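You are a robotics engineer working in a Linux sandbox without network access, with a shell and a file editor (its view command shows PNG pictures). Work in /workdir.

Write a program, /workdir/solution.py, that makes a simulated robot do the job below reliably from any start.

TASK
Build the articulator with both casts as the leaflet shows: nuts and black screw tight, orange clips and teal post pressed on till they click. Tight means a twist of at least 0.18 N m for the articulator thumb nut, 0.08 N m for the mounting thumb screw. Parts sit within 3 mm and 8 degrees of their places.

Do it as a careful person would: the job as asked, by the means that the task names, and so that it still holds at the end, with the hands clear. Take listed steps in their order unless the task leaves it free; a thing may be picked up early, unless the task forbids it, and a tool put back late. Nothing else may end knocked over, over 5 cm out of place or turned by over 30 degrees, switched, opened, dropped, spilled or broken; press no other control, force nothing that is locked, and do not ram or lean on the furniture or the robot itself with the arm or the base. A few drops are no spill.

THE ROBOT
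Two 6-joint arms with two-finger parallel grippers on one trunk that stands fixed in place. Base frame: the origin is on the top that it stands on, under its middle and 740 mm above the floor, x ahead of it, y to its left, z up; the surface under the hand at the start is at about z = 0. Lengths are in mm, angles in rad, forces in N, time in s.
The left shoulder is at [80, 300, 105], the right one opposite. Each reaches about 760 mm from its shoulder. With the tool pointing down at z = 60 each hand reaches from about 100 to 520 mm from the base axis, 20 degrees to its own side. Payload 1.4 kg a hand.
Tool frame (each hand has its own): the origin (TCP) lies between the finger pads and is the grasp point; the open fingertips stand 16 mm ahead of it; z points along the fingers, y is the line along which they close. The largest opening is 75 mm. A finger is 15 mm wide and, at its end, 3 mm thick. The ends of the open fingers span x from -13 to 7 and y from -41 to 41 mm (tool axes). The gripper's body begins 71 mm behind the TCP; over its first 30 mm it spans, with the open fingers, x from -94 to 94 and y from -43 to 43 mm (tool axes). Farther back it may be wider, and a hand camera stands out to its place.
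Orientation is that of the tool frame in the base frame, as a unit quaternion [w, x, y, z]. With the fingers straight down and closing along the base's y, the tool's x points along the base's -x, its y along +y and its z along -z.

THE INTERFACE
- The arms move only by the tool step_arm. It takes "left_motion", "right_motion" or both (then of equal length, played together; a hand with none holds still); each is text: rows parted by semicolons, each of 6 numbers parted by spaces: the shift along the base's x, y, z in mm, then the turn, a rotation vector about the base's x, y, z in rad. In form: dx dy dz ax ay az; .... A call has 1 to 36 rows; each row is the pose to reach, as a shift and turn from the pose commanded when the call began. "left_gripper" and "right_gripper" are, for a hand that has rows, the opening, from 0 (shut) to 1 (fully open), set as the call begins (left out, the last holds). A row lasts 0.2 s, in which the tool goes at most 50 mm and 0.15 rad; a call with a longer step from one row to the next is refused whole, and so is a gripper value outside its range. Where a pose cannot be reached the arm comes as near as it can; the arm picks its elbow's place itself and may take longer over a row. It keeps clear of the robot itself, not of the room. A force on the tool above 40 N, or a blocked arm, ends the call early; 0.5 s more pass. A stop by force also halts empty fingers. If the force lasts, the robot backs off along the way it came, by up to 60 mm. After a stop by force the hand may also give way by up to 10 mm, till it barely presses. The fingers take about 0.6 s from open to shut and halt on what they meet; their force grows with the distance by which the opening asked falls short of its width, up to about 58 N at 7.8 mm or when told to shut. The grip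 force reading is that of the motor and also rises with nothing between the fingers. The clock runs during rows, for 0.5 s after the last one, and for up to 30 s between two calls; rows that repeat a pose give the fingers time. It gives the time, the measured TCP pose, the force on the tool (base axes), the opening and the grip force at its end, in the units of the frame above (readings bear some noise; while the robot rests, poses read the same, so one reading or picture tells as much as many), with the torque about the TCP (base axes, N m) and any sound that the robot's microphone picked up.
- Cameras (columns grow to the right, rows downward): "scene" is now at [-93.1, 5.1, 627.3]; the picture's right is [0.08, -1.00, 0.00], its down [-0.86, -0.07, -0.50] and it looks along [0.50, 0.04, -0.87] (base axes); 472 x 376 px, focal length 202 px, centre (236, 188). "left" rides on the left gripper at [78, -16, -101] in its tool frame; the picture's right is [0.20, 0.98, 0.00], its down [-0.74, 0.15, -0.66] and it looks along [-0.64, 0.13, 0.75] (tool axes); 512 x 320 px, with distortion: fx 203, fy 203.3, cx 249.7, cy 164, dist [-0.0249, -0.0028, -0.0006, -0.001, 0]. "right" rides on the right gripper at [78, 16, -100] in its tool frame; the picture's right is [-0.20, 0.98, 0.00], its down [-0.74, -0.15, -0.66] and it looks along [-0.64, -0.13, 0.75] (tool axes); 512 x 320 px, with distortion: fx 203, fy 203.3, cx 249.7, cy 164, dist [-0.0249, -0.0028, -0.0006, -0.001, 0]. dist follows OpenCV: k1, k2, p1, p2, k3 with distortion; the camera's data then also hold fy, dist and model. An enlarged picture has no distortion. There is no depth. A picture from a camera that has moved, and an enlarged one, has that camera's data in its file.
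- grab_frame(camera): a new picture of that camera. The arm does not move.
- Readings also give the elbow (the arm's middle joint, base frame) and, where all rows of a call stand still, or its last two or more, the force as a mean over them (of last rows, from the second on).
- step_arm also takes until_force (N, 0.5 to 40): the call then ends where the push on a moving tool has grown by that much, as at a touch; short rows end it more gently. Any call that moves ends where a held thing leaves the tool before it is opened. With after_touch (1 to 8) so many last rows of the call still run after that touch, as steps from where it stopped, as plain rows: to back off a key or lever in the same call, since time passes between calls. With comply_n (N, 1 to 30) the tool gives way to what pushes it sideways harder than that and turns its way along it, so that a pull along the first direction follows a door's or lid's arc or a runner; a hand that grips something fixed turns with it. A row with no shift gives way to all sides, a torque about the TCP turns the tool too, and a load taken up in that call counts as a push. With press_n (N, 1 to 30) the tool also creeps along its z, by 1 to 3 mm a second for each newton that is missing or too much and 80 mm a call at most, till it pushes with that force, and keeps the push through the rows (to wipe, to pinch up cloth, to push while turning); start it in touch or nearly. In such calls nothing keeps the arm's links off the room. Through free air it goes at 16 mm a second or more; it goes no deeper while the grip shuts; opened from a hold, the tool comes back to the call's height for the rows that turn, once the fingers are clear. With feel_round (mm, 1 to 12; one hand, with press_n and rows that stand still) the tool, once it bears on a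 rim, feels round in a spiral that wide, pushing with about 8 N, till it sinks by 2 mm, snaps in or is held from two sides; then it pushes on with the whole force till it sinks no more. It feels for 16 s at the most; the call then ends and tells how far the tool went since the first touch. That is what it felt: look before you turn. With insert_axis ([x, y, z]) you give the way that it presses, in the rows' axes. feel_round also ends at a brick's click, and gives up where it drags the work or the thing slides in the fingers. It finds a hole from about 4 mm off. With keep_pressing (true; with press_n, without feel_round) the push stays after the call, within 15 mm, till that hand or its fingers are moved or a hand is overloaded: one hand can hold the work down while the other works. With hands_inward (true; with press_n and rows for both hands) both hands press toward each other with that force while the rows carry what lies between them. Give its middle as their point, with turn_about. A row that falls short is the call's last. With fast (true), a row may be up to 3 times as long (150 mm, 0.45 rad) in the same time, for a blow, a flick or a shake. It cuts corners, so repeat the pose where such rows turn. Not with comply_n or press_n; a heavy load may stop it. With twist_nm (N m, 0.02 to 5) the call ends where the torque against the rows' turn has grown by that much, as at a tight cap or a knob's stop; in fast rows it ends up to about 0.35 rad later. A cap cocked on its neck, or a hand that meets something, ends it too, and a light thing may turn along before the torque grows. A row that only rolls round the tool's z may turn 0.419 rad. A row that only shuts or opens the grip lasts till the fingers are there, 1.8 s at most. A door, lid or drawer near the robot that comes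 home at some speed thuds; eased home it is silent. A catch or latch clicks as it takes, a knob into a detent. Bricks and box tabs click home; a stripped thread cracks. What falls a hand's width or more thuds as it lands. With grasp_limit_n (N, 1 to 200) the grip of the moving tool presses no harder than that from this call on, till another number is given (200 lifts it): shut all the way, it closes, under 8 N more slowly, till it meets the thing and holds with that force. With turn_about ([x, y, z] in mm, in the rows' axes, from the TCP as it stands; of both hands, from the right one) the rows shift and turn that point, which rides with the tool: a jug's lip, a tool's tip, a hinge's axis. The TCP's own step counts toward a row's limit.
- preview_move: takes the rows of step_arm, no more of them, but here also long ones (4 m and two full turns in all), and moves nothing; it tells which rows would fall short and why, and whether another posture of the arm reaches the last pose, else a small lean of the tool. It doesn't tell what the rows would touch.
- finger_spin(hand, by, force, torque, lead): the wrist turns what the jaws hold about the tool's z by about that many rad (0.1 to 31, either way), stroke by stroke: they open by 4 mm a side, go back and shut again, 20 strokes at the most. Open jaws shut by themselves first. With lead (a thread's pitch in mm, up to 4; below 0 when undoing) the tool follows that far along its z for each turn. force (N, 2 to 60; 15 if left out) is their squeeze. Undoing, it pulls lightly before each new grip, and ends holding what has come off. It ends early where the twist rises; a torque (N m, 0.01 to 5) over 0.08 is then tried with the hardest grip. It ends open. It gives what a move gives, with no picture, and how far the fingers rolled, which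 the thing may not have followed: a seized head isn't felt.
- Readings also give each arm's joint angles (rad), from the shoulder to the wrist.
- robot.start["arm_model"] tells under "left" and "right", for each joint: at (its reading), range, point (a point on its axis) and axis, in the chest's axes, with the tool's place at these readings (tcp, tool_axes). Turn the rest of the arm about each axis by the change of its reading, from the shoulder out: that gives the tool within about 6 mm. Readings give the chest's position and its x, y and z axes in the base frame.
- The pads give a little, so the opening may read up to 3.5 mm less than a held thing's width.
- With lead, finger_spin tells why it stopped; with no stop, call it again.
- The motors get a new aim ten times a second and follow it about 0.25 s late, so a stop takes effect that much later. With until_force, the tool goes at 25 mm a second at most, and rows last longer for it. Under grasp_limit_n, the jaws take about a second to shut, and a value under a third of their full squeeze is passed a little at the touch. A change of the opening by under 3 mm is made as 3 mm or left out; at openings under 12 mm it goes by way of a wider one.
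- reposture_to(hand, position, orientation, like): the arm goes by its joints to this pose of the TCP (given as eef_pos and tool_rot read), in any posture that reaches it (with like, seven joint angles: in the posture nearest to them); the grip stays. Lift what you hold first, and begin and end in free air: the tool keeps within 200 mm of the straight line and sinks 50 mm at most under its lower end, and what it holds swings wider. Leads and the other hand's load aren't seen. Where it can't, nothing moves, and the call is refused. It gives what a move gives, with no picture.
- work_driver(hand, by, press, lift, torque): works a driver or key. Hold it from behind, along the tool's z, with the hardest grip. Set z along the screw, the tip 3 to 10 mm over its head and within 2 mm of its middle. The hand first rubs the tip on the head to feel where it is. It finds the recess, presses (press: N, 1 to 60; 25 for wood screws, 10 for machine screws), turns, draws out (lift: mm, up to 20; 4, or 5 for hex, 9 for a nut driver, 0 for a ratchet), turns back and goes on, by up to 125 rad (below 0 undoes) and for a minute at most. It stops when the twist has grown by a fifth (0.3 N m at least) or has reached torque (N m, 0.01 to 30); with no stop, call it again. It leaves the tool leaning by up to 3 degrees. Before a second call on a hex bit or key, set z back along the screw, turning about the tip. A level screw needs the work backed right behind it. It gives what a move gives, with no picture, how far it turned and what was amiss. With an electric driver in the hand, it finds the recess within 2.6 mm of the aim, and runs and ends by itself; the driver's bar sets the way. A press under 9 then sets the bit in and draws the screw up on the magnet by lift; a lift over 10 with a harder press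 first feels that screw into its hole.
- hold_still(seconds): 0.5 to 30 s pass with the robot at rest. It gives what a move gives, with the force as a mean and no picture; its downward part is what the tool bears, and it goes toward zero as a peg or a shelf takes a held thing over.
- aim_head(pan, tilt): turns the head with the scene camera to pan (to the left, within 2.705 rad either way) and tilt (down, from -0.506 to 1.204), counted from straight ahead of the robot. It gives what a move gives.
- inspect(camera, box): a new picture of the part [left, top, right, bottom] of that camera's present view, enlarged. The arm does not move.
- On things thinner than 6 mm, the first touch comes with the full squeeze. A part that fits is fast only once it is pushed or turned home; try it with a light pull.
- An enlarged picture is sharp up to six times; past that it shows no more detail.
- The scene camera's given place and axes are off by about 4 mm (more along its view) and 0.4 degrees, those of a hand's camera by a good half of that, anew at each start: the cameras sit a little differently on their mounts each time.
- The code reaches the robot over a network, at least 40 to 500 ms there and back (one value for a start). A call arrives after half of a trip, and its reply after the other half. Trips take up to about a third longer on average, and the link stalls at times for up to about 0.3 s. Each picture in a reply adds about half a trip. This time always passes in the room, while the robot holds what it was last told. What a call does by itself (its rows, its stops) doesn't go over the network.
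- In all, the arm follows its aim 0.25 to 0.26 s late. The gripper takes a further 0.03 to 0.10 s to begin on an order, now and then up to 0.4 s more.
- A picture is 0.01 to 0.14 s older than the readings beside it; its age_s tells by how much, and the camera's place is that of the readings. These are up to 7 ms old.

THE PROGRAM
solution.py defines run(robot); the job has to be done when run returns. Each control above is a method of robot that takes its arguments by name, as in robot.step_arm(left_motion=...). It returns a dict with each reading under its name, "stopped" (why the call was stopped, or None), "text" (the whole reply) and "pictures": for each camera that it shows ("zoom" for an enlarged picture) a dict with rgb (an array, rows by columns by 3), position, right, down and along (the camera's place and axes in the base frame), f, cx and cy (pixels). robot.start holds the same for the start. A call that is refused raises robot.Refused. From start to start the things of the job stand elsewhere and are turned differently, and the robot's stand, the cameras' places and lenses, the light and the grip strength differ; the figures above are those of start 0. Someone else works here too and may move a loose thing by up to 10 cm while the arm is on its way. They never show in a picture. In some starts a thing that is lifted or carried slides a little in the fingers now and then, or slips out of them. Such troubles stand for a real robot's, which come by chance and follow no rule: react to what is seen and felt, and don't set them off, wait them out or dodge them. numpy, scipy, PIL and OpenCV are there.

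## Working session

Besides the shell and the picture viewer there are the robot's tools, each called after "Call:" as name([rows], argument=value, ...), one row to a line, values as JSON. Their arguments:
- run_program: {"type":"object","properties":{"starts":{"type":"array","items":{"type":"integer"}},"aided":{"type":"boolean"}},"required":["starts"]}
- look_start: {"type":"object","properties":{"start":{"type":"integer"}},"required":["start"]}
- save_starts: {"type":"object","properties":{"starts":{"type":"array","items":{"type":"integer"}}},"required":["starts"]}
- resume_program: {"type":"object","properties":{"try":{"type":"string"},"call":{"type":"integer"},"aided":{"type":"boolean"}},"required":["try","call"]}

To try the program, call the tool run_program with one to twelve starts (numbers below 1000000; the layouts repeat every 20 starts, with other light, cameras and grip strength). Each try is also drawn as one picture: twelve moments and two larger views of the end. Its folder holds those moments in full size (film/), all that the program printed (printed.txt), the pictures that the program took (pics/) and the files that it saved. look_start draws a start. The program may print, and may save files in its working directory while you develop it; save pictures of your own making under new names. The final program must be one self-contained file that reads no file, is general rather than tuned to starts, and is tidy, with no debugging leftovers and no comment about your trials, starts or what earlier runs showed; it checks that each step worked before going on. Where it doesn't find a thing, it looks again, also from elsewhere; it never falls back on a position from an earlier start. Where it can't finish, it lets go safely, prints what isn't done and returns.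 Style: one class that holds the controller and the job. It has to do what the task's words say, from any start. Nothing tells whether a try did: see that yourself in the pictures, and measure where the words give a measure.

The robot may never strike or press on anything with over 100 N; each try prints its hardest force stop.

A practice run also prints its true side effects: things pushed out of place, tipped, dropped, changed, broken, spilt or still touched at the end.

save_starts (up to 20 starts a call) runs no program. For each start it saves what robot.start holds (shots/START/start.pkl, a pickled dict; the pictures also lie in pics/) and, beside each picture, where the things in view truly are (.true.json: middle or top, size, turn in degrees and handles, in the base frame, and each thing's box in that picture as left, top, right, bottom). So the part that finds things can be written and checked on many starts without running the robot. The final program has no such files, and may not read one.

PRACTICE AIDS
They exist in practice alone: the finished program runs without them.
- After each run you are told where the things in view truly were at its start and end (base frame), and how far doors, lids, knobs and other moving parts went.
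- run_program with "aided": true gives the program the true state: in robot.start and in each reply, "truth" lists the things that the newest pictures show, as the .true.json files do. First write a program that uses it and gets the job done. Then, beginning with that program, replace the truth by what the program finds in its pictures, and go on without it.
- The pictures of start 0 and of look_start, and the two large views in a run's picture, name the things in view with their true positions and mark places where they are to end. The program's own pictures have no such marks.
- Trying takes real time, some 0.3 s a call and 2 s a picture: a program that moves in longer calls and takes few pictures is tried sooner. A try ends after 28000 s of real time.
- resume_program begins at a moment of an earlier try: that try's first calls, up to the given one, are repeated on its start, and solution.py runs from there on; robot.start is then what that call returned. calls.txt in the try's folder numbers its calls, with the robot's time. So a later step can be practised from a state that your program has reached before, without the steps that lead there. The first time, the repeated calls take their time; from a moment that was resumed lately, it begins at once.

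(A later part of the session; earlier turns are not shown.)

Call:
run_program(starts=[30,31,32,33,34,35,36,37])

```text
start 30: the program ran to its end; ended at 1984 s after 1079 calls; force stops 0; side effects: none; picture: runs/041_start30/film.png
truly, at the start (base frame, mm): column sleeve middle [286.0, 215.0, 39.0], turned -90.0 degrees; column sleeve middle [286.0, 265.0, 39.0], turned -90.0 degrees; hinge bridge middle [233.0, 315.0, 26.0], turned 0.0 degrees; pin table middle [266.0, -395.0, 14.0], turned -90.0 degrees; lower mounting plate middle [186.0, -220.0, 16.0], turned -90.0 degrees; lower study cast middle [184.0, -310.0, 22.0], turned -90.0 degrees; upper study cast middle [270.0, -315.0, 25.0], turned -90.0 degrees; upper mounting plate middle [274.0, -225.0, 14.0], turned -90.0 degrees; upper arm middle [236.0, 385.0, 23.0], turned -90.0 degrees; incisal pin middle [191.0, 460.0, 56.0], turned -90.0 degrees; articulator thumb nut middle [344.0, -240.0, 16.0], turned -90.0 degrees; hinge clip middle [231.0, 210.0, 15.0], turned -90.0 degrees; articulator thumb nut middle [344.0, -305.0, 16.0], turned -90.0 degrees; hinge clip middle [231.0, 262.0, 15.0], turned -90.0 degrees; jaw leaflet middle [551.0, 255.0, 133.0], turned -90.0 degrees; articulator leaflet middle [569.0, -247.0, 133.0], turned -91.0 degrees
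truly, at the end (base frame, mm): column sleeve middle [310.0, 25.0, 53.0], turned -121.0 degrees; column sleeve middle [310.0, 145.0, 53.0], turned -121.0 degrees; hinge bridge middle [310.0, 85.0, 102.0], turned -90.0 degrees; pin table middle [174.0, 86.0, 28.0], turned -15.0 degrees; lower mounting plate middle [236.0, 85.0, 30.0], turned -90.0 degrees; lower study cast middle [232.0, 86.0, 46.0], turned -91.0 degrees; wax bite middle [232.0, 86.0, 61.0], turned -92.0 degrees; upper study cast middle [233.0, 87.0, 78.0], turned -93.0 degrees; upper mounting plate middle [237.0, 86.0, 96.0], turned -94.0 degrees; upper arm middle [238.0, 85.0, 110.0], turned -90.0 degrees; incisal pin middle [174.0, 85.0, 83.0], turned 150.0 degrees; articulator thumb nut middle [310.0, 25.0, 103.0], turned -60.0 degrees; hinge clip middle [310.0, 65.0, 120.0], turned -89.0 degrees; articulator thumb nut middle [310.0, 145.0, 103.0], turned -40.0 degrees; hinge clip middle [310.0, 105.0, 120.0], turned -90.0 degrees; mounting thumb screw middle [237.0, 85.0, 112.0], turned -136.0 degrees
0.   1. ] base [229.87  84.62   0.39]
[982 1802s]   pic l 203  [ 0.3  0.  -0.2 -0.   0.1  0.1] mat:100 bas:69 sle2:88 bri3:53 thu4:87 thu5:82 pin7:100 low8:100 wax9:80 upp10:91 upp11:80 upp12:90 cli14:83 inc16:84 thu17:100 lef:100  
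[983 1802s]   stroke: part z 94.0 tool off [-0.1 -0.1  0.3] base [229.88  84.55   0.45]
[989 1815s]   stroke: part z 93.5 tool off [-0.   0.2  0.5] base [229.9   84.63   0.41]
[995 1828s]   stroke: part z 93.4 tool off [-0.1 -0.1 -0.1] base [229.92  84.62   0.4 ]
[1001 1842s]   stroke: part z 92.9 tool off [ 0.3 -0.2 -0.2] base [229.95  84.65   0.41]
[1007 1856s]   stroke: part z 92.6 tool off [-0.2 -0.   0.2] base [229.97  84.64   0.4 ]
[1013 1870s]   stroke: part z 92.5 tool off [-0.3  0.6  0.3] base [229.98  84.53   0.48]
[1018 1883s]   pic l 203  [ 0.  -0.2 -0.   0.1  0.  -0. ] mat:100 bas:76 sle2:94 bri3:53 thu4:83 thu5:87 pin7:100 low8:100 wax9:80 upp10:100 upp11:75 upp12:89 cli14:83 inc16:77 thu17:100 lef:100  
[1019 1883s]   stroke: part z 92.2 tool off [-0.5  1.   0.6] base [229.96  84.44   0.42]
[1024 1897s]   pic l 203  [ 0.2 -0.  -0.1 -0.  -0.   0. ] mat:100 bas:91 sle2:89 bri3:52 thu4:84 thu5:84 pin7:94 low8:100 wax9:86 upp10:100 upp11:92 upp12:82 cli14:91 inc16:84 thu17:100 lef:97  
[1025 1897s]   stroke: part z 91.9 tool off [ 0.1 -0.8 -0.6] base [229.92  84.43   0.47]
[1031 1910s]   stroke: part z 91.7 tool off [-0.2  0.1  0.1] base [229.96  84.34   0.55]
[1037 1923s]   stroke: part z 91.3 tool off [-0.1  0.5  0.3] base [229.89  84.45   0.5 ]
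[1043 1938s]   stroke: part z 91.0 tool off [ 0.1 -0.   0.1] base [229.88  84.45   0.47]
[1045 1948s] step_arm {'stopped': 'stopped in row 24 (left hand): the torque grew by the amount asked; the commanded pose is now the measured one'}
[1049 1952s]   stroke: part z 90.5 tool off [ 0.  -0.5 -0.5] base [229.89  84.52   0.47]
[1049 1952s]   misfit 0.4 [ 0.4 -0.1 -6. ] [-0.  -0.1  0.1]
[1064 1964s]   TIGHTEN True [-0.03, 0.05, 0.1, 0.18, 0.13, 0.18, 0.15, 0.14, 0.17, 0.22, 0.34] J6 -8.1 w 25.3 25.3
[1068 1968s]   stroke: part z 90.0 tool off [-1.4 -1.  -0.9] base [229.83  84.6    0.39]
[1068 1968s]   misfit 0.76 [ 0.6 -0.5 -6.5] [-0.  -0.   1.2]
[1075 1974s] arm [ 0.6   0.46 93.91 -0.13  0.17 -0.34]
[1077 1974s]   misfit 0.61 [ 0.4 -0.4 -0.4] [-0.2 -0.   0.4]
[1077 1974s] placed thumb screw (17) [  1.03  -0.07  90.08  -0.19   0.07 -44.88] base [229.94  84.36   8.23  -0.02  -0.04   0.52]
[1077 1974s] SNAP end
The articulator is built.
real clock 03:18:20
real time 5058 cpu 179

start 31: the program ran to its end; ended at 1763 s after 995 calls; force stops 0; side effects: none; picture: runs/041_start31/film.png
truly, at the start (base frame, mm): column sleeve middle [286.0, 215.0, 39.0], turned -90.0 degrees; column sleeve middle [286.0, 265.0, 39.0], turned -90.0 degrees; hinge bridge middle [233.0, 315.0, 26.0], turned 0.0 degrees; pin table middle [266.0, -395.0, 14.0], turned -90.0 degrees; lower mounting plate middle [186.0, -220.0, 16.0], turned -90.0 degrees; lower study cast middle [184.0, -310.0, 22.0], turned -90.0 degrees; upper study cast middle [270.0, -315.0, 25.0], turned -90.0 degrees; upper mounting plate middle [274.0, -225.0, 14.0], turned -90.0 degrees; upper arm middle [236.0, 385.0, 23.0], turned -90.0 degrees; incisal pin middle [191.0, 460.0,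 56.0], turned -90.0 degrees; articulator thumb nut middle [344.0, -240.0, 16.0], turned -90.0 degrees; hinge clip middle [231.0, 210.0, 15.0], turned -90.0 degrees; articulator thumb nut middle [344.0, -305.0, 16.0], turned -90.0 degrees; hinge clip middle [231.0, 262.0, 15.0], turned -90.0 degrees; rest post middle [176.0, 230.0, 22.0], turned -90.0 degrees; jaw leaflet middle [551.0, 255.0, 133.0], turned -90.0 degrees
truly, at the end (base frame, mm): column sleeve middle [309.0, 25.0, 53.0], turned -117.0 degrees; column sleeve middle [310.0, 145.0, 53.0], turned -107.0 degrees; hinge bridge middle [309.0, 84.0, 102.0], turned -90.0 degrees; pin table middle [174.0, 85.0, 28.0], turned -15.0 degrees; lower mounting plate middle [236.0, 85.0, 30.0], turned -90.0 degrees; lower study cast middle [232.0, 86.0, 46.0], turned -91.0 degrees; wax bite middle [232.0, 86.0, 61.0], turned -93.0 degrees; upper study cast middle [233.0, 86.0, 78.0], turned -93.0 degrees; upper mounting plate middle [237.0, 86.0, 96.0], turned -94.0 degrees; upper arm middle [237.0, 85.0, 110.0], turned -90.0 degrees; incisal pin middle [174.0, 85.0, 83.0], turned 165.0 degrees; articulator thumb nut middle [310.0, 25.0, 103.0], turned -77.0 degrees; hinge clip middle [309.0, 64.0, 120.0], turned -90.0 degrees; articulator thumb nut middle [310.0, 145.0, 103.0], turned -39.0 degrees; hinge clip middle [309.0, 104.0, 120.0], turned -89.0 degrees; mounting thumb screw middle [236.0, 85.0, 112.0], turned -123.0 degrees
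.3  2.3] base [234.27  88.72   0.22]
[851 1489s]   stroke: part z 96.4 tool off [-0.7 -2.4  1.9] base [234.35  88.68   0.25]
[857 1502s]   stroke: part z 96.2 tool off [-1.1 -1.5  0.1] base [234.46  88.77   0.23]
[863 1515s]   stroke: part z 95.7 tool off [-0.3 -1.3  1. ] base [234.48  89.03   0.13]
[869 1528s]   stroke: part z 95.4 tool off [ 0.1 -0.4  0.2] base [234.53  89.15   0.13]
[875 1541s]   stroke: part z 95.1 tool off [-0.5  0.3  0.6] base [234.59  89.2    0.15]
[881 1555s]   stroke: part z 94.9 tool off [0.2 0.5 0.2] base [234.57  89.15   0.22]
[887 1568s]   stroke: part z 94.7 tool off [-1.  -0.6 -0.1] base [234.56  89.18   0.22]
[893 1580s]   stroke: part z 94.7 tool off [-0.8 -0.3 -1.5] base [234.59  89.09   0.28]
[899 1593s]   stroke: part z 94.3 tool off [-0.6  0.1 -0.4] base [234.55  89.17   0.26]
[905 1605s]   stroke: part z 94.0 tool off [ 0.7 -0.4 -0.4] base [234.58  89.09   0.26]
[911 1619s]   stroke: part z 93.6 tool off [0.4 0.4 0.4] base [234.57  89.08   0.31]
[917 1632s]   stroke: part z 93.3 tool off [0.3 0.3 0.6] base [234.59  89.07   0.34]
[923 1646s]   stroke: part z 93.1 tool off [-1.3  0.7 -0.2] base [234.56  89.09   0.33]
[929 1659s]   stroke: part z 93.1 tool off [0.4 0.1 0.2] base [234.58  88.91   0.45]
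[935 1672s]   stroke: part z 92.8 tool off [-0.4 -0.3  0.4] base [234.54  88.97   0.37]
[941 1685s]   stroke: part z 92.6 tool off [-0.2 -0.1  0.3] base [234.54  88.92   0.37]
[947 1698s]   stroke: part z 92.1 tool off [-0.2 -0.1 -1. ] base [234.51  88.92   0.32]
[953 1710s]   stroke: part z 91.8 tool off [-0.6 -0.4  0.3] base [234.52  88.98   0.3 ]
[955 1719s] step_arm {'stopped': 'stopped in row 20 (left hand): the torque grew by the amount asked; the commanded pose is now the measured one'}
[959 1723s]   stroke: part z 91.6 tool off [ 0.6 -0.5 -1.5] base [234.53  88.95   0.35]
[959 1723s]   misfit 0.55 [-0.1  0.5 -4.9] [-0.1 -0.1  1. ]
[974 1735s]   TIGHTEN True [-0.08, 0.03, 0.02, 0.13, 0.14, 0.14, 0.12, 0.17, 0.16, 0.27, 0.38] J6 -7.6 w 25.3 25.3
[978 1738s]   stroke: part z 91.2 tool off [-0.9 -0.9  0.4] base [234.37  88.81   0.27]
[978 1738s]   misfit 0.23 [ 0.1  0.2 -5.3] [-0.1 -0.1  2.1]
[990 1750s] arm [-0.04  0.52 93.7   0.13  0.1  -0.62]
[992 1750s]   misfit 0.27 [-0.   0.3  0.6] [ 0.  -0.   1.5]
[992 1750s] placed thumb screw (17) [ -0.05   0.66  91.12   0.01  -0.03 -29.13] base [234.43  88.52   8.01   0.01  -0.02   0.35]
[992 1750s] SNAP end
The articulator is built.
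real clock 03:13:59
real time 4813 cpu 156

start 32: the program ran to its end; ended at 2023 s after 1000 calls; force stops 0; side effects: none; picture: runs/041_start32/film.png
truly, at the start (base frame, mm): column sleeve middle [286.0, 215.0, 39.0], turned -90.0 degrees; column sleeve middle [286.0, 265.0, 39.0], turned -90.0 degrees; hinge bridge middle [233.0, 315.0, 26.0], turned 0.0 degrees; pin table middle [266.0, -395.0, 14.0], turned -90.0 degrees; lower mounting plate middle [186.0, -220.0, 16.0], turned -90.0 degrees; lower study cast middle [184.0, -310.0, 22.0], turned -90.0 degrees; upper study cast middle [270.0, -315.0, 25.0], turned -90.0 degrees; upper mounting plate middle [274.0, -225.0, 14.0], turned -90.0 degrees; upper arm middle [236.0, 385.0, 23.0], turned -90.0 degrees; incisal pin middle [191.0, 460.0, 56.0], turned -90.0 degrees; articulator thumb nut middle [344.0, -240.0, 16.0], turned -90.0 degrees; hinge clip middle [231.0, 210.0, 15.0], turned -90.0 degrees; articulator thumb nut middle [344.0, -305.0, 16.0], turned -90.0 degrees; hinge clip middle [231.0, 262.0, 15.0], turned -90.0 degrees; rest post middle [176.0, 230.0, 22.0], turned -90.0 degrees; articulator leaflet middle [539.0, -244.0, 133.0], turned -82.0 degrees
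truly, at the end (base frame, mm): column sleeve middle [310.0, 26.0, 53.0], turned -121.0 degrees; column sleeve middle [311.0, 145.0, 53.0], turned -123.0 degrees; hinge bridge middle [310.0, 85.0, 102.0], turned -90.0 degrees; pin table middle [174.0, 86.0, 28.0], turned -59.0 degrees; lower mounting plate middle [236.0, 86.0, 30.0], turned -90.0 degrees; lower study cast middle [233.0, 86.0, 46.0], turned -91.0 degrees; wax bite middle [233.0, 86.0, 61.0], turned -92.0 degrees; upper study cast middle [234.0, 86.0, 78.0], turned -93.0 degrees; upper mounting plate middle [238.0, 86.0, 96.0], turned -94.0 degrees; upper arm middle [238.0, 85.0, 110.0], turned -90.0 degrees; incisal pin middle [174.0, 85.0, 83.0], turned 149.0 degrees; articulator thumb nut middle [310.0, 25.0, 103.0], turned -75.0 degrees; hinge clip middle [310.0, 105.0, 120.0], turned -90.0 degrees; articulator thumb nut middle [310.0, 145.0, 103.0], turned -42.0 degrees; hinge clip middle [310.0, 65.0, 120.0], turned -89.0 degrees; mounting thumb screw middle [236.0, 85.0, 112.0], turned -152.0 degrees
9.23  86.38   0.37]
[858 1709s]   stroke: part z 96.2 tool off [-0.8 -1.1  1.2] base [239.36  86.38   0.41]
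[864 1724s]   stroke: part z 95.6 tool off [-0.5 -0.7  0.6] base [239.46  86.51   0.36]
[870 1739s]   stroke: part z 95.3 tool off [-1.3 -1.   0.3] base [239.54  86.7    0.27]
[876 1754s]   stroke: part z 95.3 tool off [-0.5 -0.5 -0.1] base [239.59  86.62   0.38]
[882 1769s]   stroke: part z 95.1 tool off [-0.4  0.1 -0.1] base [239.59  86.74   0.27]
[888 1784s]   stroke: part z 94.8 tool off [-0.1 -0.3  0.6] base [239.63  86.82   0.26]
[894 1799s]   stroke: part z 94.6 tool off [-1.5 -1.1 -0.6] base [239.66  86.84   0.24]
[900 1814s]   stroke: part z 94.3 tool off [-0.6  0.5  0.3] base [239.67  86.88   0.23]
[906 1828s]   stroke: part z 94.0 tool off [ 0.5  0.7 -0.4] base [239.68  86.94   0.25]
[912 1843s]   stroke: part z 93.8 tool off [-2.   1.   0.5] base [239.74  86.93   0.26]
[918 1858s]   stroke: part z 93.9 tool off [ 0.1 -0.8 -0. ] base [239.8   86.76   0.37]
[924 1873s]   stroke: part z 93.5 tool off [0.7 0.3 0.2] base [239.76  86.82   0.33]
[930 1888s]   stroke: part z 93.1 tool off [ 0.6 -0.3  0.2] base [239.75  86.92   0.3 ]
[936 1902s]   stroke: part z 92.7 tool off [ 0.7 -0.3  0.4] base [239.73  86.94   0.3 ]
[942 1917s]   stroke: part z 92.4 tool off [-0.2 -0.2 -0.1] base [239.75  86.99   0.28]
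[948 1932s]   stroke: part z 92.2 tool off [-0.6  0.8 -0.5] base [239.78  86.83   0.36]
[954 1947s]   stroke: part z 92.0 tool off [-0.8 -0.3  0.4] base [239.77  86.95   0.32]
[960 1962s]   stroke: part z 91.7 tool off [-0.3  0.5 -0.7] base [239.77  86.89   0.36]
[962 1972s] step_arm {'stopped': 'stopped in row 21 (left hand): the torque grew by the amount asked; the commanded pose is now the measured one'}
[966 1977s]   stroke: part z 91.5 tool off [ 0.9  0.1 -1.3] base [239.77  86.79   0.43]
[966 1977s]   misfit 0.32 [-0.1  0.3 -5. ] [-0.  -0.1 -0.1]
[984 1995s]   TIGHTEN True [-0.12, 0.02, 0.09, 0.14, 0.15, 0.12, 0.13, 0.12, 0.14, 0.14, 0.18, 0.23, 0.3] J6 -9.9 w 25.4 25.4
[988 1999s]   stroke: part z 91.0 tool off [-0.7 -0.   0.7] base [239.52  86.87   0.35]
[988 1999s]   misfit 0.22 [ 0.2  0.1 -5.5] [-0.  -0.1  0.5]
[995 2007s] arm [-0.25  0.15 93.86  0.1   0.12 -0.37]
[997 2007s]   misfit 0.22 [0.  0.2 0.4] [ 0.   0.2 -0.2]
[997 2007s] placed thumb screw (17) [ -0.16   0.17  90.93   0.14   0.15 -60.57] base [239.5   86.42   8.08   0.01  -0.02   0.47]
[997 2007s] SNAP end
The articulator is built.
real clock 03:21:55
real time 5265 cpu 153

start 33: the program ran to its end; ended at 1727 s after 945 calls; force stops 0; side effects: none; picture: runs/041_start33/film.png
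truly, at the start (base frame, mm): column sleeve middle [286.0, 215.0, 39.0], turned -90.0 degrees; column sleeve middle [286.0, 265.0, 39.0], turned -90.0 degrees; hinge bridge middle [233.0, 315.0, 26.0], turned 0.0 degrees; pin table middle [266.0, -395.0, 14.0], turned -90.0 degrees; lower mounting plate middle [186.0, -220.0, 16.0], turned -90.0 degrees; lower study cast middle [184.0, -310.0, 22.0], turned -90.0 degrees; upper study cast middle [270.0, -315.0, 25.0], turned -90.0 degrees; upper mounting plate middle [274.0, -225.0, 14.0], turned -90.0 degrees; upper arm middle [236.0, 385.0, 23.0], turned -90.0 degrees; incisal pin middle [191.0, 460.0, 56.0], turned -90.0 degrees; articulator thumb nut middle [344.0, -240.0, 16.0], turned -90.0 degrees; hinge clip middle [231.0, 210.0, 15.0], turned -90.0 degrees; articulator thumb nut middle [344.0, -305.0, 16.0], turned -90.0 degrees; hinge clip middle [231.0, 262.0, 15.0], turned -90.0 degrees; jaw leaflet middle [551.0, 255.0, 133.0], turned -90.0 degrees; articulator leaflet middle [545.0, -216.0, 133.0], turned -98.0 degrees
truly, at the end (base frame, mm): column sleeve middle [310.0, 25.0, 53.0], turned -120.0 degrees; column sleeve middle [310.0, 145.0, 53.0], turned -121.0 degrees; hinge bridge middle [310.0, 85.0, 102.0], turned -90.0 degrees; pin table middle [174.0, 85.0, 28.0], turned -60.0 degrees; lower mounting plate middle [236.0, 85.0, 30.0], turned -90.0 degrees; lower study cast middle [233.0, 86.0, 46.0], turned -91.0 degrees; wax bite middle [233.0, 86.0, 61.0], turned -92.0 degrees; upper study cast middle [233.0, 86.0, 78.0], turned -92.0 degrees; upper mounting plate middle [238.0, 86.0, 96.0], turned -94.0 degrees; upper arm middle [237.0, 85.0, 110.0], turned -90.0 degrees; incisal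 pin middle [174.0, 85.0, 83.0], turned 150.0 degrees; articulator thumb nut middle [310.0, 145.0, 103.0], turned -62.0 degrees; hinge clip middle [310.0, 65.0, 120.0], turned -89.0 degrees; articulator thumb nut middle [310.0, 25.0, 103.0], turned -43.0 degrees; hinge clip middle [309.0, 105.0, 120.0], turned -90.0 degrees; mounting thumb screw middle [236.0, 85.0, 112.0], turned -121.0 degrees
1.7  0.9] base [239.68  84.33   0.02]
[797 1430s]   stroke: part z 96.5 tool off [-0.4 -0.7  0.9] base [239.73  84.47  -0.01]
[803 1444s]   stroke: part z 96.3 tool off [-0.4 -0.2  0.5] base [239.78  84.48   0.01]
[809 1458s]   stroke: part z 96.0 tool off [0.5 0.7 0.3] base [239.84  84.56   0.02]
[815 1472s]   stroke: part z 95.6 tool off [-0.9  0.1  0.3] base [239.81  84.62  -0.01]
[821 1486s]   stroke: part z 95.4 tool off [ 0.5 -0.6  0.4] base [239.84  84.57   0.04]
[827 1500s]   stroke: part z 95.2 tool off [-0.7 -0.1  0.4] base [239.84  84.53   0.03]
[833 1514s]   stroke: part z 95.0 tool off [ 1.1 -0.4  0.2] base [239.84  84.56   0.11]
[839 1528s]   stroke: part z 94.7 tool off [-0.5  0.2 -0.6] base [239.85  84.58   0.1 ]
[845 1542s]   stroke: part z 94.3 tool off [ 1.  -0.4 -0.7] base [239.84  84.59   0.14]
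[851 1556s]   stroke: part z 93.9 tool off [-0.3  0.4  0.4] base [239.84  84.66   0.07]
[857 1570s]   stroke: part z 93.9 tool off [-0.3 -0.7 -0.6] base [239.86  84.58   0.12]
[863 1584s]   stroke: part z 93.8 tool off [-0.5  0.7  0.5] base [239.83  84.51   0.18]
[869 1598s]   stroke: part z 93.4 tool off [ 0.2 -0.1  0.1] base [239.84  84.57   0.15]
[875 1612s]   stroke: part z 93.2 tool off [-0.4  0.1 -0.6] base [239.87  84.53   0.15]
[881 1625s]   stroke: part z 93.0 tool off [-1.8 -0.3  0.8] base [239.89  84.51   0.14]
[887 1639s]   stroke: part z 93.3 tool off [1.3 0.5 1. ] base [239.9   84.45   0.19]
[893 1654s]   stroke: part z 92.9 tool off [-0.  -0.8 -0.4] base [239.86  84.48   0.13]
[899 1668s]   stroke: part z 92.0 tool off [ 0.4  0.4 -0.6] base [239.83  84.68   0.05]
[901 1677s] step_arm {'stopped': 'stopped in row 22 (left hand): the torque grew by the amount asked; the commanded pose is now the measured one'}
[905 1681s]   stroke: part z 91.5 tool off [ 0.3  0.1 -0.9] base [239.82  84.61   0.14]
[905 1681s]   misfit 0.41 [-0.   0.4 -5. ] [-0.1 -0.1  1.4]
[919 1693s]   TIGHTEN True [-0.1, 0.04, 0.15, 0.12, 0.13, 0.16, 0.17, 0.17, 0.32, 0.38] J6 -6.7 w 25.3 25.3
[923 1696s]   stroke: part z 91.4 tool off [-1.5 -1.2 -0.7] base [239.72  84.53   0.07]
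[923 1696s]   misfit 0.31 [ 0.   0.3 -5.1] [-0.1 -0.1  2.3]
[940 1714s] arm [ 0.01  0.43 93.71  0.11  0.04 -0.25]
[942 1714s]   misfit 0.37 [-0.1  0.4  0.8] [-0.   0.1  1.7]
[942 1714s] placed thumb screw (17) [ -0.04   0.65  91.27   0.     0.07 -28.53] base [239.74  84.05   7.95   0.01  -0.03   0.21]
[942 1714s] SNAP end
The articulator is built.
real clock 03:13:04
real time 4758 cpu 146

start 34: the program ran to its end; ended at 2327 s after 1067 calls; force stops 0; side effects: none; picture: runs/041_start34/film.png
truly, at the start (base frame, mm): column sleeve middle [286.0, 215.0, 39.0], turned -90.0 degrees; column sleeve middle [286.0, 265.0, 39.0], turned -90.0 degrees; hinge bridge middle [233.0, 315.0, 26.0], turned 0.0 degrees; pin table middle [266.0, -395.0, 14.0], turned -90.0 degrees; lower mounting plate middle [186.0, -220.0, 16.0], turned -90.0 degrees; lower study cast middle [184.0, -310.0, 22.0], turned -90.0 degrees; upper study cast middle [270.0, -315.0, 25.0], turned -90.0 degrees; upper mounting plate middle [274.0, -225.0, 14.0], turned -90.0 degrees; upper arm middle [236.0, 385.0, 23.0], turned -90.0 degrees; incisal pin middle [191.0, 460.0, 56.0], turned -90.0 degrees; articulator thumb nut middle [344.0, -240.0, 16.0], turned -90.0 degrees; hinge clip middle [231.0, 210.0, 15.0], turned -90.0 degrees; articulator thumb nut middle [344.0, -305.0, 16.0], turned -90.0 degrees; hinge clip middle [231.0, 262.0, 15.0], turned -90.0 degrees; rest post middle [176.0, 230.0, 22.0], turned -90.0 degrees; jaw leaflet middle [551.0, 255.0, 133.0], turned -90.0 degrees
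truly, at the end (base frame, mm): column sleeve middle [310.0, 25.0, 53.0], turned -122.0 degrees; column sleeve middle [311.0, 145.0, 53.0], turned -123.0 degrees; hinge bridge middle [310.0, 86.0, 102.0], turned -90.0 degrees; pin table middle [174.0, 86.0, 28.0], turned 74.0 degrees; lower mounting plate middle [236.0, 86.0, 30.0], turned -91.0 degrees; lower study cast middle [232.0, 87.0, 46.0], turned -91.0 degrees; wax bite middle [232.0, 87.0, 61.0], turned -92.0 degrees; upper study cast middle [233.0, 87.0, 78.0], turned -93.0 degrees; upper mounting plate middle [237.0, 87.0, 96.0], turned -93.0 degrees; upper arm middle [238.0, 86.0, 110.0], turned -90.0 degrees; incisal pin middle [174.0, 87.0, 83.0], turned 148.0 degrees; articulator thumb nut middle [311.0, 146.0, 103.0], turned -66.0 degrees; hinge clip middle [310.0, 66.0, 120.0], turned -90.0 degrees; articulator thumb nut middle [310.0, 26.0, 103.0], turned -41.0 degrees; hinge clip middle [310.0, 106.0, 120.0], turned -90.0 degrees; mounting thumb screw middle [236.0, 86.0, 112.0], turned -122.0 degrees
  -0.15]
[911 1973s]   stroke: part z 96.5 tool off [-0.4 -1.8  0.5] base [236.59  84.04  -0.19]
[917 1988s]   stroke: part z 96.2 tool off [ 0.1 -1.4 -0.1] base [236.65  84.16  -0.2 ]
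[923 2004s]   stroke: part z 95.9 tool off [ 0.1 -1.9  1. ] base [236.78  84.31  -0.28]
[929 2020s]   stroke: part z 95.6 tool off [ 0.4  1.  -0.1] base [236.86  84.37  -0.26]
[935 2035s]   stroke: part z 95.1 tool off [ 0.2 -0.7  0.3] base [236.86  84.5   -0.3 ]
[941 2051s]   stroke: part z 94.8 tool off [-1.  -1.2  0.3] base [236.94  84.68  -0.33]
[947 2067s]   stroke: part z 95.1 tool off [-1.2  1.  -0.7] base [237.06  84.6   -0.26]
[953 2082s]   stroke: part z 94.7 tool off [-0.2 -0.4  0.5] base [237.08  84.54  -0.21]
[959 2098s]   stroke: part z 94.3 tool off [-0.1  0.9  0.6] base [237.13  84.55  -0.19]
[965 2114s]   stroke: part z 94.0 tool off [-1.8 -0.6  0.5] base [237.11  84.62  -0.17]
[971 2129s]   stroke: part z 94.1 tool off [-0.9  0.6 -1.7] base [237.16  84.43  -0.1 ]
[977 2145s]   stroke: part z 93.7 tool off [ 1.1 -0.8 -0. ] base [237.15  84.48  -0.16]
[983 2160s]   stroke: part z 93.1 tool off [-1.2 -1.4  0.4] base [237.08  84.69  -0.28]
[989 2175s]   stroke: part z 93.1 tool off [ 0.1 -0.3 -0.4] base [237.16  84.62  -0.16]
[995 2191s]   stroke: part z 92.6 tool off [-1.2  0.2  0.3] base [237.13  84.7   -0.19]
[1001 2206s]   stroke: part z 92.3 tool off [-0.2  1.2  0.3] base [237.16  84.62  -0.19]
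[1007 2222s]   stroke: part z 92.0 tool off [ 0.2  0.7 -0.3] base [237.17  84.55  -0.22]
[1013 2238s]   stroke: part z 91.7 tool off [-0.2  0.7  0.1] base [237.19  84.53  -0.23]
[1015 2248s] step_arm {'stopped': 'stopped in row 21 (left hand): the torque grew by the amount asked; the commanded pose is now the measured one'}
[1019 2253s]   stroke: part z 91.5 tool off [ 0.5 -1.6 -0.4] base [237.14  84.55  -0.19]
[1019 2253s]   misfit 0.29 [ 0.   0.3 -5. ] [-0.1 -0.1  0.8]
[1036 2273s]   TIGHTEN True [-0.04, 0.0, 0.08, 0.12, 0.15, 0.2, 0.19, 0.15, 0.14, 0.15, 0.3, 0.37] J6 -8.6 w 25.4 25.4
[1040 2278s]   stroke: part z 91.4 tool off [-1.3  0.2 -0.1] base [237.06  84.99  -0.33]
[1040 2278s]   misfit 0.22 [ 0.1  0.2 -5.1] [-0.1 -0.1  1.1]
[1062 2310s] arm [-0.27  0.77 93.98  0.06  0.03 -0.24]
[1064 2310s]   misfit 0.17 [-0.1  0.1  0.7] [-0.   0.1  0.4]
[1064 2310s] placed thumb screw (17) [ -0.3    0.8   91.25   0.01   0.09 -29.81] base [237.05  84.18   8.04  -0.01  -0.01  -0.1 ]
[1064 2310s] SNAP end
The articulator is built.
real clock 03:30:18
real time 5792 cpu 153

start 35: the program ran to its end; ended at 1912 s after 964 calls; force stops 0; side effects: none; picture: runs/041_start35/film.png
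truly, at the start (base frame, mm): column sleeve middle [286.0, 215.0, 39.0], turned -90.0 degrees; column sleeve middle [286.0, 265.0, 39.0], turned -90.0 degrees; hinge bridge middle [233.0, 315.0, 26.0], turned 0.0 degrees; pin table middle [266.0, -395.0, 14.0], turned -90.0 degrees; lower mounting plate middle [186.0, -220.0, 16.0], turned -90.0 degrees; lower study cast middle [184.0, -310.0, 22.0], turned -90.0 degrees; upper study cast middle [270.0, -315.0, 25.0], turned -90.0 degrees; upper mounting plate middle [274.0, -225.0, 14.0], turned -90.0 degrees; upper arm middle [236.0, 385.0, 23.0], turned -90.0 degrees; incisal pin middle [191.0, 460.0, 56.0], turned -90.0 degrees; articulator thumb nut middle [344.0, -240.0, 16.0], turned -90.0 degrees; hinge clip middle [231.0, 210.0, 15.0], turned -90.0 degrees; articulator thumb nut middle [344.0, -305.0, 16.0], turned -90.0 degrees; hinge clip middle [231.0, 262.0, 15.0], turned -90.0 degrees; rest post middle [176.0, 230.0, 22.0], turned -90.0 degrees; jaw leaflet middle [551.0, 255.0, 133.0], turned -90.0 degrees
truly, at the end (base frame, mm): column sleeve middle [310.0, 25.0, 53.0], turned -124.0 degrees; column sleeve middle [310.0, 145.0, 53.0], turned -109.0 degrees; hinge bridge middle [309.0, 85.0, 102.0], turned -90.0 degrees; pin table middle [174.0, 85.0, 28.0], turned 28.0 degrees; lower mounting plate middle [236.0, 86.0, 30.0], turned -90.0 degrees; lower study cast middle [232.0, 86.0, 46.0], turned -91.0 degrees; wax bite middle [232.0, 86.0, 61.0], turned -93.0 degrees; upper study cast middle [233.0, 87.0, 78.0], turned -93.0 degrees; upper mounting plate middle [237.0, 86.0, 96.0], turned -94.0 degrees; upper arm middle [237.0, 85.0, 110.0], turned -90.0 degrees; incisal pin middle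 [173.0, 85.0, 83.0], turned 164.0 degrees; articulator thumb nut middle [310.0, 146.0, 103.0], turned -64.0 degrees; hinge clip middle [309.0, 65.0, 120.0], turned -90.0 degrees; articulator thumb nut middle [310.0, 26.0, 103.0], turned -57.0 degrees; hinge clip middle [309.0, 105.0, 120.0], turned -90.0 degrees; mounting thumb screw middle [236.0, 85.0, 112.0], turned -122.0 degrees
6] base [240.33  85.51   0.2 ]
[815 1598s]   stroke: part z 96.3 tool off [-1.1 -0.3  0.4] base [240.47  85.55   0.21]
[821 1612s]   stroke: part z 96.1 tool off [-1.6  0.6  0.6] base [240.55  85.63   0.22]
[827 1627s]   stroke: part z 95.7 tool off [-0.5 -0.4 -0. ] base [240.59  85.78   0.16]
[833 1642s]   stroke: part z 95.4 tool off [0.1 0.2 0. ] base [240.7   85.93   0.18]
[839 1656s]   stroke: part z 95.1 tool off [-0.3  0.2  0.3] base [240.72  85.9    0.19]
[845 1670s]   stroke: part z 94.9 tool off [ 0.1  0.8 -0.5] base [240.77  85.88   0.21]
[851 1684s]   stroke: part z 94.7 tool off [ 0.6 -0.8 -0.4] base [240.78  85.93   0.23]
[857 1698s]   stroke: part z 94.4 tool off [-0.1  0.7 -0.5] base [240.78  85.89   0.29]
[863 1712s]   stroke: part z 94.2 tool off [-0.5  0.4 -0.1] base [240.77  85.88   0.29]
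[869 1726s]   stroke: part z 93.9 tool off [-0.5  0.2  0.3] base [240.75  85.89   0.25]
[875 1742s]   stroke: part z 93.7 tool off [-0.8  0.3 -0.3] base [240.74  85.81   0.31]
[881 1757s]   stroke: part z 93.5 tool off [ 0.4  0.1 -0.1] base [240.73  85.8    0.37]
[887 1772s]   stroke: part z 93.1 tool off [0.1 0.1 0.1] base [240.7   85.84   0.32]
[893 1786s]   stroke: part z 92.8 tool off [-0.2 -0.7  0.1] base [240.69  85.81   0.32]
[899 1801s]   stroke: part z 92.5 tool off [-0.3  0.8  0. ] base [240.7   85.88   0.32]
[905 1815s]   stroke: part z 92.3 tool off [ 0.5 -0.2  0.2] base [240.69  85.85   0.39]
[911 1829s]   stroke: part z 92.1 tool off [ 0.1 -0.1  0.5] base [240.69  85.84   0.41]
[917 1844s]   stroke: part z 91.7 tool off [ 0.4 -0.2  0.1] base [240.68  85.88   0.34]
[919 1853s] step_arm {'stopped': 'stopped in row 22 (left hand): the torque grew by the amount asked; the commanded pose is now the measured one'}
[923 1858s]   stroke: part z 91.4 tool off [-0.6  0.4  0. ] base [240.67  85.85   0.33]
[923 1858s]   misfit 0.28 [ 0.   0.3 -5.1] [-0.  -0.   1.1]
[938 1873s]   TIGHTEN True [-0.05, 0.04, 0.06, 0.19, 0.18, 0.14, 0.17, 0.19, 0.16, 0.22, 0.36] J6 -8.1 w 25.3 25.3
[942 1877s]   stroke: part z 91.2 tool off [-1.  -2.3 -0.1] base [240.48  85.48   0.36]
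[942 1877s]   misfit 0.16 [ 0.   0.2 -5.3] [-0.  -0.   1.5]
[959 1898s] arm [-0.03  0.5  93.85 -0.02  0.1  -0.55]
[961 1898s]   misfit 0.19 [-0.   0.1  0.5] [-0.   0.2  0.7]
[961 1898s] placed thumb screw (17) [ -0.06   0.53  90.99   0.03   0.23 -29.86] base [240.49  85.25   7.97  -0.    -0.03   0.42]
[961 1898s] SNAP end
The articulator is built.
real clock 03:17:17
real time 5010 cpu 161

start 36: the program ran to its end; ended at 2051 s after 954 calls; force stops 0; side effects: none; picture: runs/041_start36/film.png
truly, at the start (base frame, mm): column sleeve middle [286.0, 215.0, 39.0], turned -90.0 degrees; column sleeve middle [286.0, 265.0, 39.0], turned -90.0 degrees; hinge bridge middle [233.0, 315.0, 26.0], turned 0.0 degrees; pin table middle [266.0, -395.0, 14.0], turned -90.0 degrees; lower mounting plate middle [186.0, -220.0, 16.0], turned -90.0 degrees; lower study cast middle [184.0, -310.0, 22.0], turned -90.0 degrees; upper study cast middle [270.0, -315.0, 25.0], turned -90.0 degrees; upper mounting plate middle [274.0, -225.0, 14.0], turned -90.0 degrees; upper arm middle [236.0, 385.0, 23.0], turned -90.0 degrees; incisal pin middle [191.0, 460.0, 56.0], turned -90.0 degrees; articulator thumb nut middle [344.0, -240.0, 16.0], turned -90.0 degrees; hinge clip middle [231.0, 210.0, 15.0], turned -90.0 degrees; articulator thumb nut middle [344.0, -305.0, 16.0], turned -90.0 degrees; hinge clip middle [231.0, 262.0, 15.0], turned -90.0 degrees; rest post middle [176.0, 230.0, 22.0], turned -90.0 degrees; articulator leaflet middle [543.0, -234.0, 133.0], turned -94.0 degrees
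truly, at the end (base frame, mm): column sleeve middle [310.0, 25.0, 53.0], turned -122.0 degrees; column sleeve middle [311.0, 145.0, 53.0], turned -123.0 degrees; hinge bridge middle [310.0, 85.0, 102.0], turned -90.0 degrees; pin table middle [174.0, 86.0, 28.0], turned 75.0 degrees; lower mounting plate middle [236.0, 85.0, 30.0], turned -90.0 degrees; lower study cast middle [233.0, 86.0, 46.0], turned -91.0 degrees; wax bite middle [233.0, 86.0, 61.0], turned -93.0 degrees; upper study cast middle [233.0, 86.0, 78.0], turned -93.0 degrees; upper mounting plate middle [238.0, 86.0, 96.0], turned -94.0 degrees; upper arm middle [237.0, 85.0, 110.0], turned -90.0 degrees; incisal pin middle [174.0, 85.0, 83.0], turned 150.0 degrees; articulator thumb nut middle [310.0, 25.0, 103.0], turned -56.0 degrees; hinge clip middle [310.0, 65.0, 120.0], turned -90.0 degrees; articulator thumb nut middle [310.0, 145.0, 103.0], turned -45.0 degrees; hinge clip middle [310.0, 105.0, 120.0], turned -89.0 degrees; mounting thumb screw middle [236.0, 85.0, 112.0], turned -122.0 degrees
 -0.5  0.1] base [233.72  83.99   0.1 ]
[801 1700s]   stroke: part z 96.1 tool off [-2.3  0.   0.2] base [233.82  84.18   0.03]
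[807 1716s]   stroke: part z 95.9 tool off [0.  0.1 0.1] base [233.9   84.17   0.06]
[813 1731s]   stroke: part z 95.5 tool off [-0.9 -0.5  1.1] base [233.97  84.28   0.07]
[819 1747s]   stroke: part z 95.4 tool off [-0.3  0.3 -0. ] base [234.01  84.31   0.1 ]
[825 1762s]   stroke: part z 95.1 tool off [-0.4 -0.2  0.1] base [234.09  84.43   0.13]
[831 1778s]   stroke: part z 94.9 tool off [ 0.3 -0.3 -0.1] base [234.16  84.34   0.11]
[837 1794s]   stroke: part z 94.6 tool off [-0.4 -0.4 -0.6] base [234.12  84.4    0.06]
[843 1810s]   stroke: part z 94.3 tool off [0.1 0.4 0.2] base [234.12  84.46   0.07]
[849 1826s]   stroke: part z 94.1 tool off [-0.8  0.4 -0.1] base [234.12  84.41   0.09]
[855 1842s]   stroke: part z 93.9 tool off [-0.6  0.4  0.2] base [234.19  84.31   0.14]
[861 1858s]   stroke: part z 93.7 tool off [-0.  -0.9  0.5] base [234.17  84.25   0.12]
[867 1874s]   stroke: part z 93.4 tool off [-0.3  0.1 -0.1] base [234.17  84.33   0.11]
[873 1889s]   stroke: part z 93.1 tool off [0.5 0.4 0.3] base [234.21  84.33   0.11]
[879 1904s]   stroke: part z 92.8 tool off [-0.6  0.7 -0. ] base [234.18  84.33   0.1 ]
[885 1921s]   stroke: part z 92.5 tool off [-0.9  0.1 -0.5] base [234.15  84.33   0.12]
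[891 1937s]   stroke: part z 92.3 tool off [ 0.4 -0.5  0.1] base [234.21  84.3    0.15]
[897 1954s]   stroke: part z 91.9 tool off [ 0.4 -0.   0.3] base [234.21  84.38   0.1 ]
[903 1969s]   stroke: part z 91.7 tool off [-0.2  1.   0.1] base [234.25  84.33   0.11]
[905 1980s] step_arm {'stopped': 'stopped in row 22 (left hand): the torque grew by the amount asked; the commanded pose is now the measured one'}
[909 1985s]   stroke: part z 91.4 tool off [ 0.6  0.1 -1.8] base [234.21  84.22   0.21]
[909 1985s]   misfit 0.38 [-0.2  0.3 -5.1] [-0.1 -0.1  1.4]
[923 2001s]   TIGHTEN True [-0.01, 0.05, 0.03, 0.12, 0.17, 0.14, 0.24, 0.17, 0.25, 0.36] J6 -6.7 w 25.5 25.5
[927 2005s]   stroke: part z 91.1 tool off [-0.9 -0.  -1.1] base [234.02  84.32   0.02]
[927 2005s]   misfit 0.16 [ 0.1  0.1 -5.4] [-0.1 -0.1  2. ]
[949 2035s] arm [-0.12  0.42 93.78  0.05  0.13 -0.64]
[951 2035s]   misfit 0.18 [-0.1  0.1  0.4] [-0.   0.1  1.4]
[951 2035s] placed thumb screw (17) [ -0.17   0.41  90.94   0.02   0.12 -29.24] base [233.91  83.8    8.06   0.     0.     0.25]
[951 2035s] SNAP end
The articulator is built.
real clock 03:23:58
real time 5394 cpu 153

start 37: the program ran to its end; ended at 1862 s after 955 calls; force stops 0; side effects: none; picture: runs/041_start37/film.png
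truly, at the start (base frame, mm): column sleeve middle [286.0, 215.0, 39.0], turned -90.0 degrees; column sleeve middle [286.0, 265.0, 39.0], turned -90.0 degrees; hinge bridge middle [233.0, 315.0, 26.0], turned 0.0 degrees; pin table middle [266.0, -395.0, 14.0], turned -90.0 degrees; lower mounting plate middle [186.0, -220.0, 16.0], turned -90.0 degrees; lower study cast middle [184.0, -310.0, 22.0], turned -90.0 degrees; upper study cast middle [270.0, -315.0, 25.0], turned -90.0 degrees; upper mounting plate middle [274.0, -225.0, 14.0], turned -90.0 degrees; upper arm middle [236.0, 385.0, 23.0], turned -90.0 degrees; incisal pin middle [191.0, 460.0, 56.0], turned -90.0 degrees; articulator thumb nut middle [344.0, -240.0, 16.0], turned -90.0 degrees; hinge clip middle [231.0, 210.0, 15.0], turned -90.0 degrees; articulator thumb nut middle [344.0, -305.0, 16.0], turned -90.0 degrees; hinge clip middle [231.0, 262.0, 15.0], turned -90.0 degrees; articulator leaflet middle [516.0, -268.0, 133.0], turned -94.0 degrees; jaw leaflet middle [551.0, 255.0, 133.0], turned -90.0 degrees
truly, at the end (base frame, mm): column sleeve middle [310.0, 25.0, 53.0], turned -124.0 degrees; column sleeve middle [310.0, 145.0, 53.0], turned -124.0 degrees; hinge bridge middle [310.0, 85.0, 102.0], turned -90.0 degrees; pin table middle [173.0, 86.0, 28.0], turned 74.0 degrees; lower mounting plate middle [236.0, 86.0, 30.0], turned -90.0 degrees; lower study cast middle [232.0, 86.0, 46.0], turned -91.0 degrees; wax bite middle [232.0, 86.0, 61.0], turned -92.0 degrees; upper study cast middle [233.0, 87.0, 78.0], turned -92.0 degrees; upper mounting plate middle [237.0, 86.0, 96.0], turned -94.0 degrees; upper arm middle [238.0, 85.0, 110.0], turned -90.0 degrees; incisal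 pin middle [174.0, 85.0, 83.0], turned 120.0 degrees; articulator thumb nut middle [310.0, 25.0, 103.0], turned -108.0 degrees; hinge clip middle [310.0, 105.0, 120.0], turned -89.0 degrees; articulator thumb nut middle [310.0, 145.0, 103.0], turned -69.0 degrees; hinge clip middle [310.0, 65.0, 120.0], turned -89.0 degrees; mounting thumb screw middle [236.0, 85.0, 112.0], turned -121.0 degrees
24  79.76  -0.07]
[823 1598s]   stroke: part z 95.5 tool off [-0.5 -0.4  0. ] base [229.31  79.79  -0.1 ]
[829 1612s]   stroke: part z 95.1 tool off [ 0.7 -1.   0.8] base [229.34  79.93  -0.16]
[835 1626s]   stroke: part z 94.8 tool off [-0.5  0.   0.1] base [229.36  80.08  -0.16]
[841 1639s]   stroke: part z 94.6 tool off [-1.1  0.2  0.2] base [229.46  80.09  -0.12]
[847 1652s]   stroke: part z 94.3 tool off [-0.3  0.4  0. ] base [229.5   80.04  -0.07]
[853 1666s]   stroke: part z 94.0 tool off [-0.5 -0.3  0.1] base [229.5   80.21  -0.12]
[859 1680s]   stroke: part z 93.8 tool off [-0.   0.3  0.2] base [229.56  80.27  -0.13]
[865 1694s]   stroke: part z 93.3 tool off [ 0.2 -0.1 -0. ] base [229.57  80.25  -0.1 ]
[871 1708s]   stroke: part z 93.0 tool off [ 0.1 -0.   0.1] base [229.54  80.19  -0.1 ]
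[877 1721s]   stroke: part z 92.8 tool off [ 0.  -0.4 -0.3] base [229.53  80.19  -0.16]
[883 1735s]   stroke: part z 92.4 tool off [-0.4  0.1  0.1] base [229.57  80.22  -0.19]
[889 1748s]   stroke: part z 92.2 tool off [ 0.2  1.1 -0.1] base [229.56  80.16  -0.2 ]
[895 1762s]   stroke: part z 91.9 tool off [-0.4  0.3  0.2] base [229.54  80.06  -0.17]
[901 1776s]   stroke: part z 91.7 tool off [-0.3 -0.2  0.1] base [229.54  80.    -0.16]
[907 1791s]   stroke: part z 91.4 tool off [-0.   0.1 -0.1] base [229.58  80.02  -0.15]
[913 1806s]   stroke: part z 91.1 tool off [ 0.4 -0.3 -0.6] base [229.55  79.95  -0.19]
[915 1814s] step_arm {'stopped': 'stopped in row 20 (left hand): the torque grew by the amount asked; the commanded pose is now the measured one'}
[919 1819s]   stroke: part z 90.8 tool off [ 0.9  0.7 -0.5] base [229.52  79.95  -0.09]
[919 1819s]   misfit 0.37 [ 0.4 -0.  -5.7] [ 0.  -0.   0.4]
[934 1832s]   TIGHTEN True [-0.04, 0.03, 0.05, 0.12, 0.11, 0.16, 0.21, 0.14, 0.19, 0.29, 0.32] J6 -7.9 w 25.3 25.3
[938 1835s]   stroke: part z 90.4 tool off [-1.4 -0.5 -1.5] base [229.4   79.81  -0.06]
[938 1835s]   misfit 0.55 [ 0.5 -0.2 -6.1] [ 0.  -0.   0.9]
[950 1848s]   pic l 381  [-0.1 -0.  -0.  -0.   0.   0. ] mat:96 bas:73 sle2:94 bri3:81 thu4:96 pin7:100 low8:100 wax9:100 upp10:95 upp11:92 upp12:91 cli14:91 inc16:50 thu17:98 lef:100  
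[950 1848s] arm [-0.21  0.13 93.99 -0.16  0.07 -0.58]
[952 1848s]   misfit 0.37 [ 0.3 -0.1 -0.1] [0.2 0.2 0.2]
[952 1848s] placed thumb screw (17) [  0.15  -0.16  90.37   0.24   0.12 -30.34] base [229.31  79.19   8.03   0.    -0.01   0.04]
[952 1848s] SNAP end
The articulator is built.
real clock 03:14:03
real time 4793 cpu 159
```

```bash
cd /workdir && cat > dev/sum.sh <<'E'
#!/bin/bash
for d in runs/$1*; do echo "== $d"; f=$d/printed.txt
echo "press: $(grep -c 'PRESS True' $f)/$(grep -c 'PRESS' $f) snaps: $(grep -c "'heard': 'snap'" $f) tight: $(grep 'TIGHTEN' $f | sed -E 's/.*TIGHTEN (T|F)[a-z]* \[.* ([-0-9.]+), ([-0-9.]+)\] J6.*/\1 \2 \3;/' | tr '\n' ' ')"
grep -E "Trying|Giving|FORCE|SEARCH|PUT ASIDE|TURNOVER|WIGGLE|grasp False|REFIT|out of reach|passed its limit|heard|LOST|changeover" $f | grep -v "'heard': 'snap'" | sed -E 's/pic .*LOST/LOST/; s/  +/ /g' | cut -c1-${W:-110}; done
E
chmod +x dev/sum.sh; dev/sum.sh 041; python3 - <<'E'
from PIL import Image
im=Image.open('/workdir/runs/041_start30/film.png'); print(im.size)
E
```

```text
== runs/041_start30
press: 3/3 snaps: 3 tight: T 0.32 0.32; T 0.51 0.34; T 0.22 0.34; 
[101 186s] LOST ['bridge (3)'] 
[104 192s] SEARCH bridge (3)
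[170 308s] WIGGLE 1.5
[173 313s] WIGGLE 2.5
[505 996s] step_arm {'right hand out of reach, approached as far as the arm can': "row 5 (row 5: the arm would
[512 1009s] step_arm {'right hand out of reach, approached as far as the arm can': "row 4 (row 4: the arm woul
[515 1014s] changeover 9.0 [225.07 -50.78 8. -0. -0. 30.19]
Trying again: the lower cast (8) slipped from the fingers.
[548 1077s] SEARCH lower cast (8)
== runs/041_start31
press: 3/3 snaps: 3 tight: T 0.31 0.34; F 0.28 0.26; T 0.51 0.4; T 0.27 0.38; 
[502 988s] step_arm {'right hand out of reach, approached as far as the arm can': "row 7 (row 7: the arm would
[505 993s] changeover 7.1 [194.46 -46.02 8. -0. 0. -59.9 ]
[556 1085s] LOST ['wax bite (9)'] 
== runs/041_start32
press: 3/3 snaps: 3 tight: T 0.32 0.42; F 0.24 0.26; T 0.37 0.39; T 0.23 0.3; 
[72 168s] LOST ['bridge (3)'] 
[97 204s] SEARCH bridge (3)
[507 1108s] step_arm {'right hand out of reach, approached as far as the arm can': "row 6 (row 6: the arm woul
[510 1114s] changeover 9.0 [234.39 -48.26 8. -0. -0. 30.16]
== runs/041_start33
press: 3/3 snaps: 3 tight: T 0.41 0.35; T 0.38 0.52; T 0.32 0.38; 
[412 858s] WIGGLE 1.5
[450 922s] step_arm {'right hand out of reach, approached as far as the arm can': "row 5 (row 5: the arm would
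[453 928s] changeover 10.9 [234.02 -50.43 8. 0. 0. 29.89]
== runs/041_start34
press: 3/3 snaps: 3 tight: F -0.01 -0.17; T 0.31 0.41; T 0.35 0.43; T 0.3 0.37; 
[161 340s] WIGGLE 1.5
[164 346s] WIGGLE 2.5
[179 369s] WIGGLE 1.5
[182 376s] WIGGLE 2.5
[534 1227s] changeover 9.1 [ 195.91 -51.8 8. 0. 0. -120.08]
[708 1591s] LOST ['clip (13)'] 
[711 1598s] SEARCH clip (13)
== runs/041_start35
press: 3/3 snaps: 3 tight: T 0.33 0.35; T 0.38 0.38; T 0.22 0.36; 
[163 317s] WIGGLE 1.5
[458 1000s] changeover 12.5 [235.12 -49.69 8. 0. 0. 29.98]
Trying again: the upper arm (12) slipped from the fingers.
[598 1245s] SEARCH upper arm (12)
== runs/041_start36
press: 3/3 snaps: 3 tight: T 0.55 0.45; T 0.42 0.32; T 0.25 0.36; 
[420 1001s] WIGGLE 1.5
[458 1080s] step_arm {'right hand out of reach, approached as far as the arm can': "row 5 (row 5: the arm woul
[461 1086s] changeover 9.8 [ 193.46 -50.89 8. 0. 0. -119.99]
[467 1111s] step_arm {'right hand out of reach, approached as far as the arm can': "row 3 (row 3: the arm woul
[470 1117s] changeover 11.1 [228.45 -50.92 8. 0. -0. 30.01]
== runs/041_start37
press: 3/3 snaps: 3 tight: T 0.4 0.39; T 0.39 0.44; T 0.29 0.32; 
[459 973s] changeover 25.7 [ 188.18 -55.34 8. -0. 0. -120.35]
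[462 993s] step_arm {'right hand out of reach, approached as far as the arm can': "row 26 (row 26: the arm wou
[464 998s] step_arm {'right hand out of reach, approached as far as the arm can': "row 13 (row 13: the arm wou
[466 1003s] step_arm {'right hand out of reach, approached as far as the arm can': "row 13 (row 13: the arm wo
Trying again: the right arm was stopped on its way.
[466 1003s] changeover 29.4 [ 188.18 -55.34 8. -0. 0. -120.35]
[522 1130s] step_arm {'right hand out of reach, approached as far as the arm can': "row 17 (row 17: the arm wo
[525 1135s] LOST ['wax bite (9)'] 
(1280, 1000)
```

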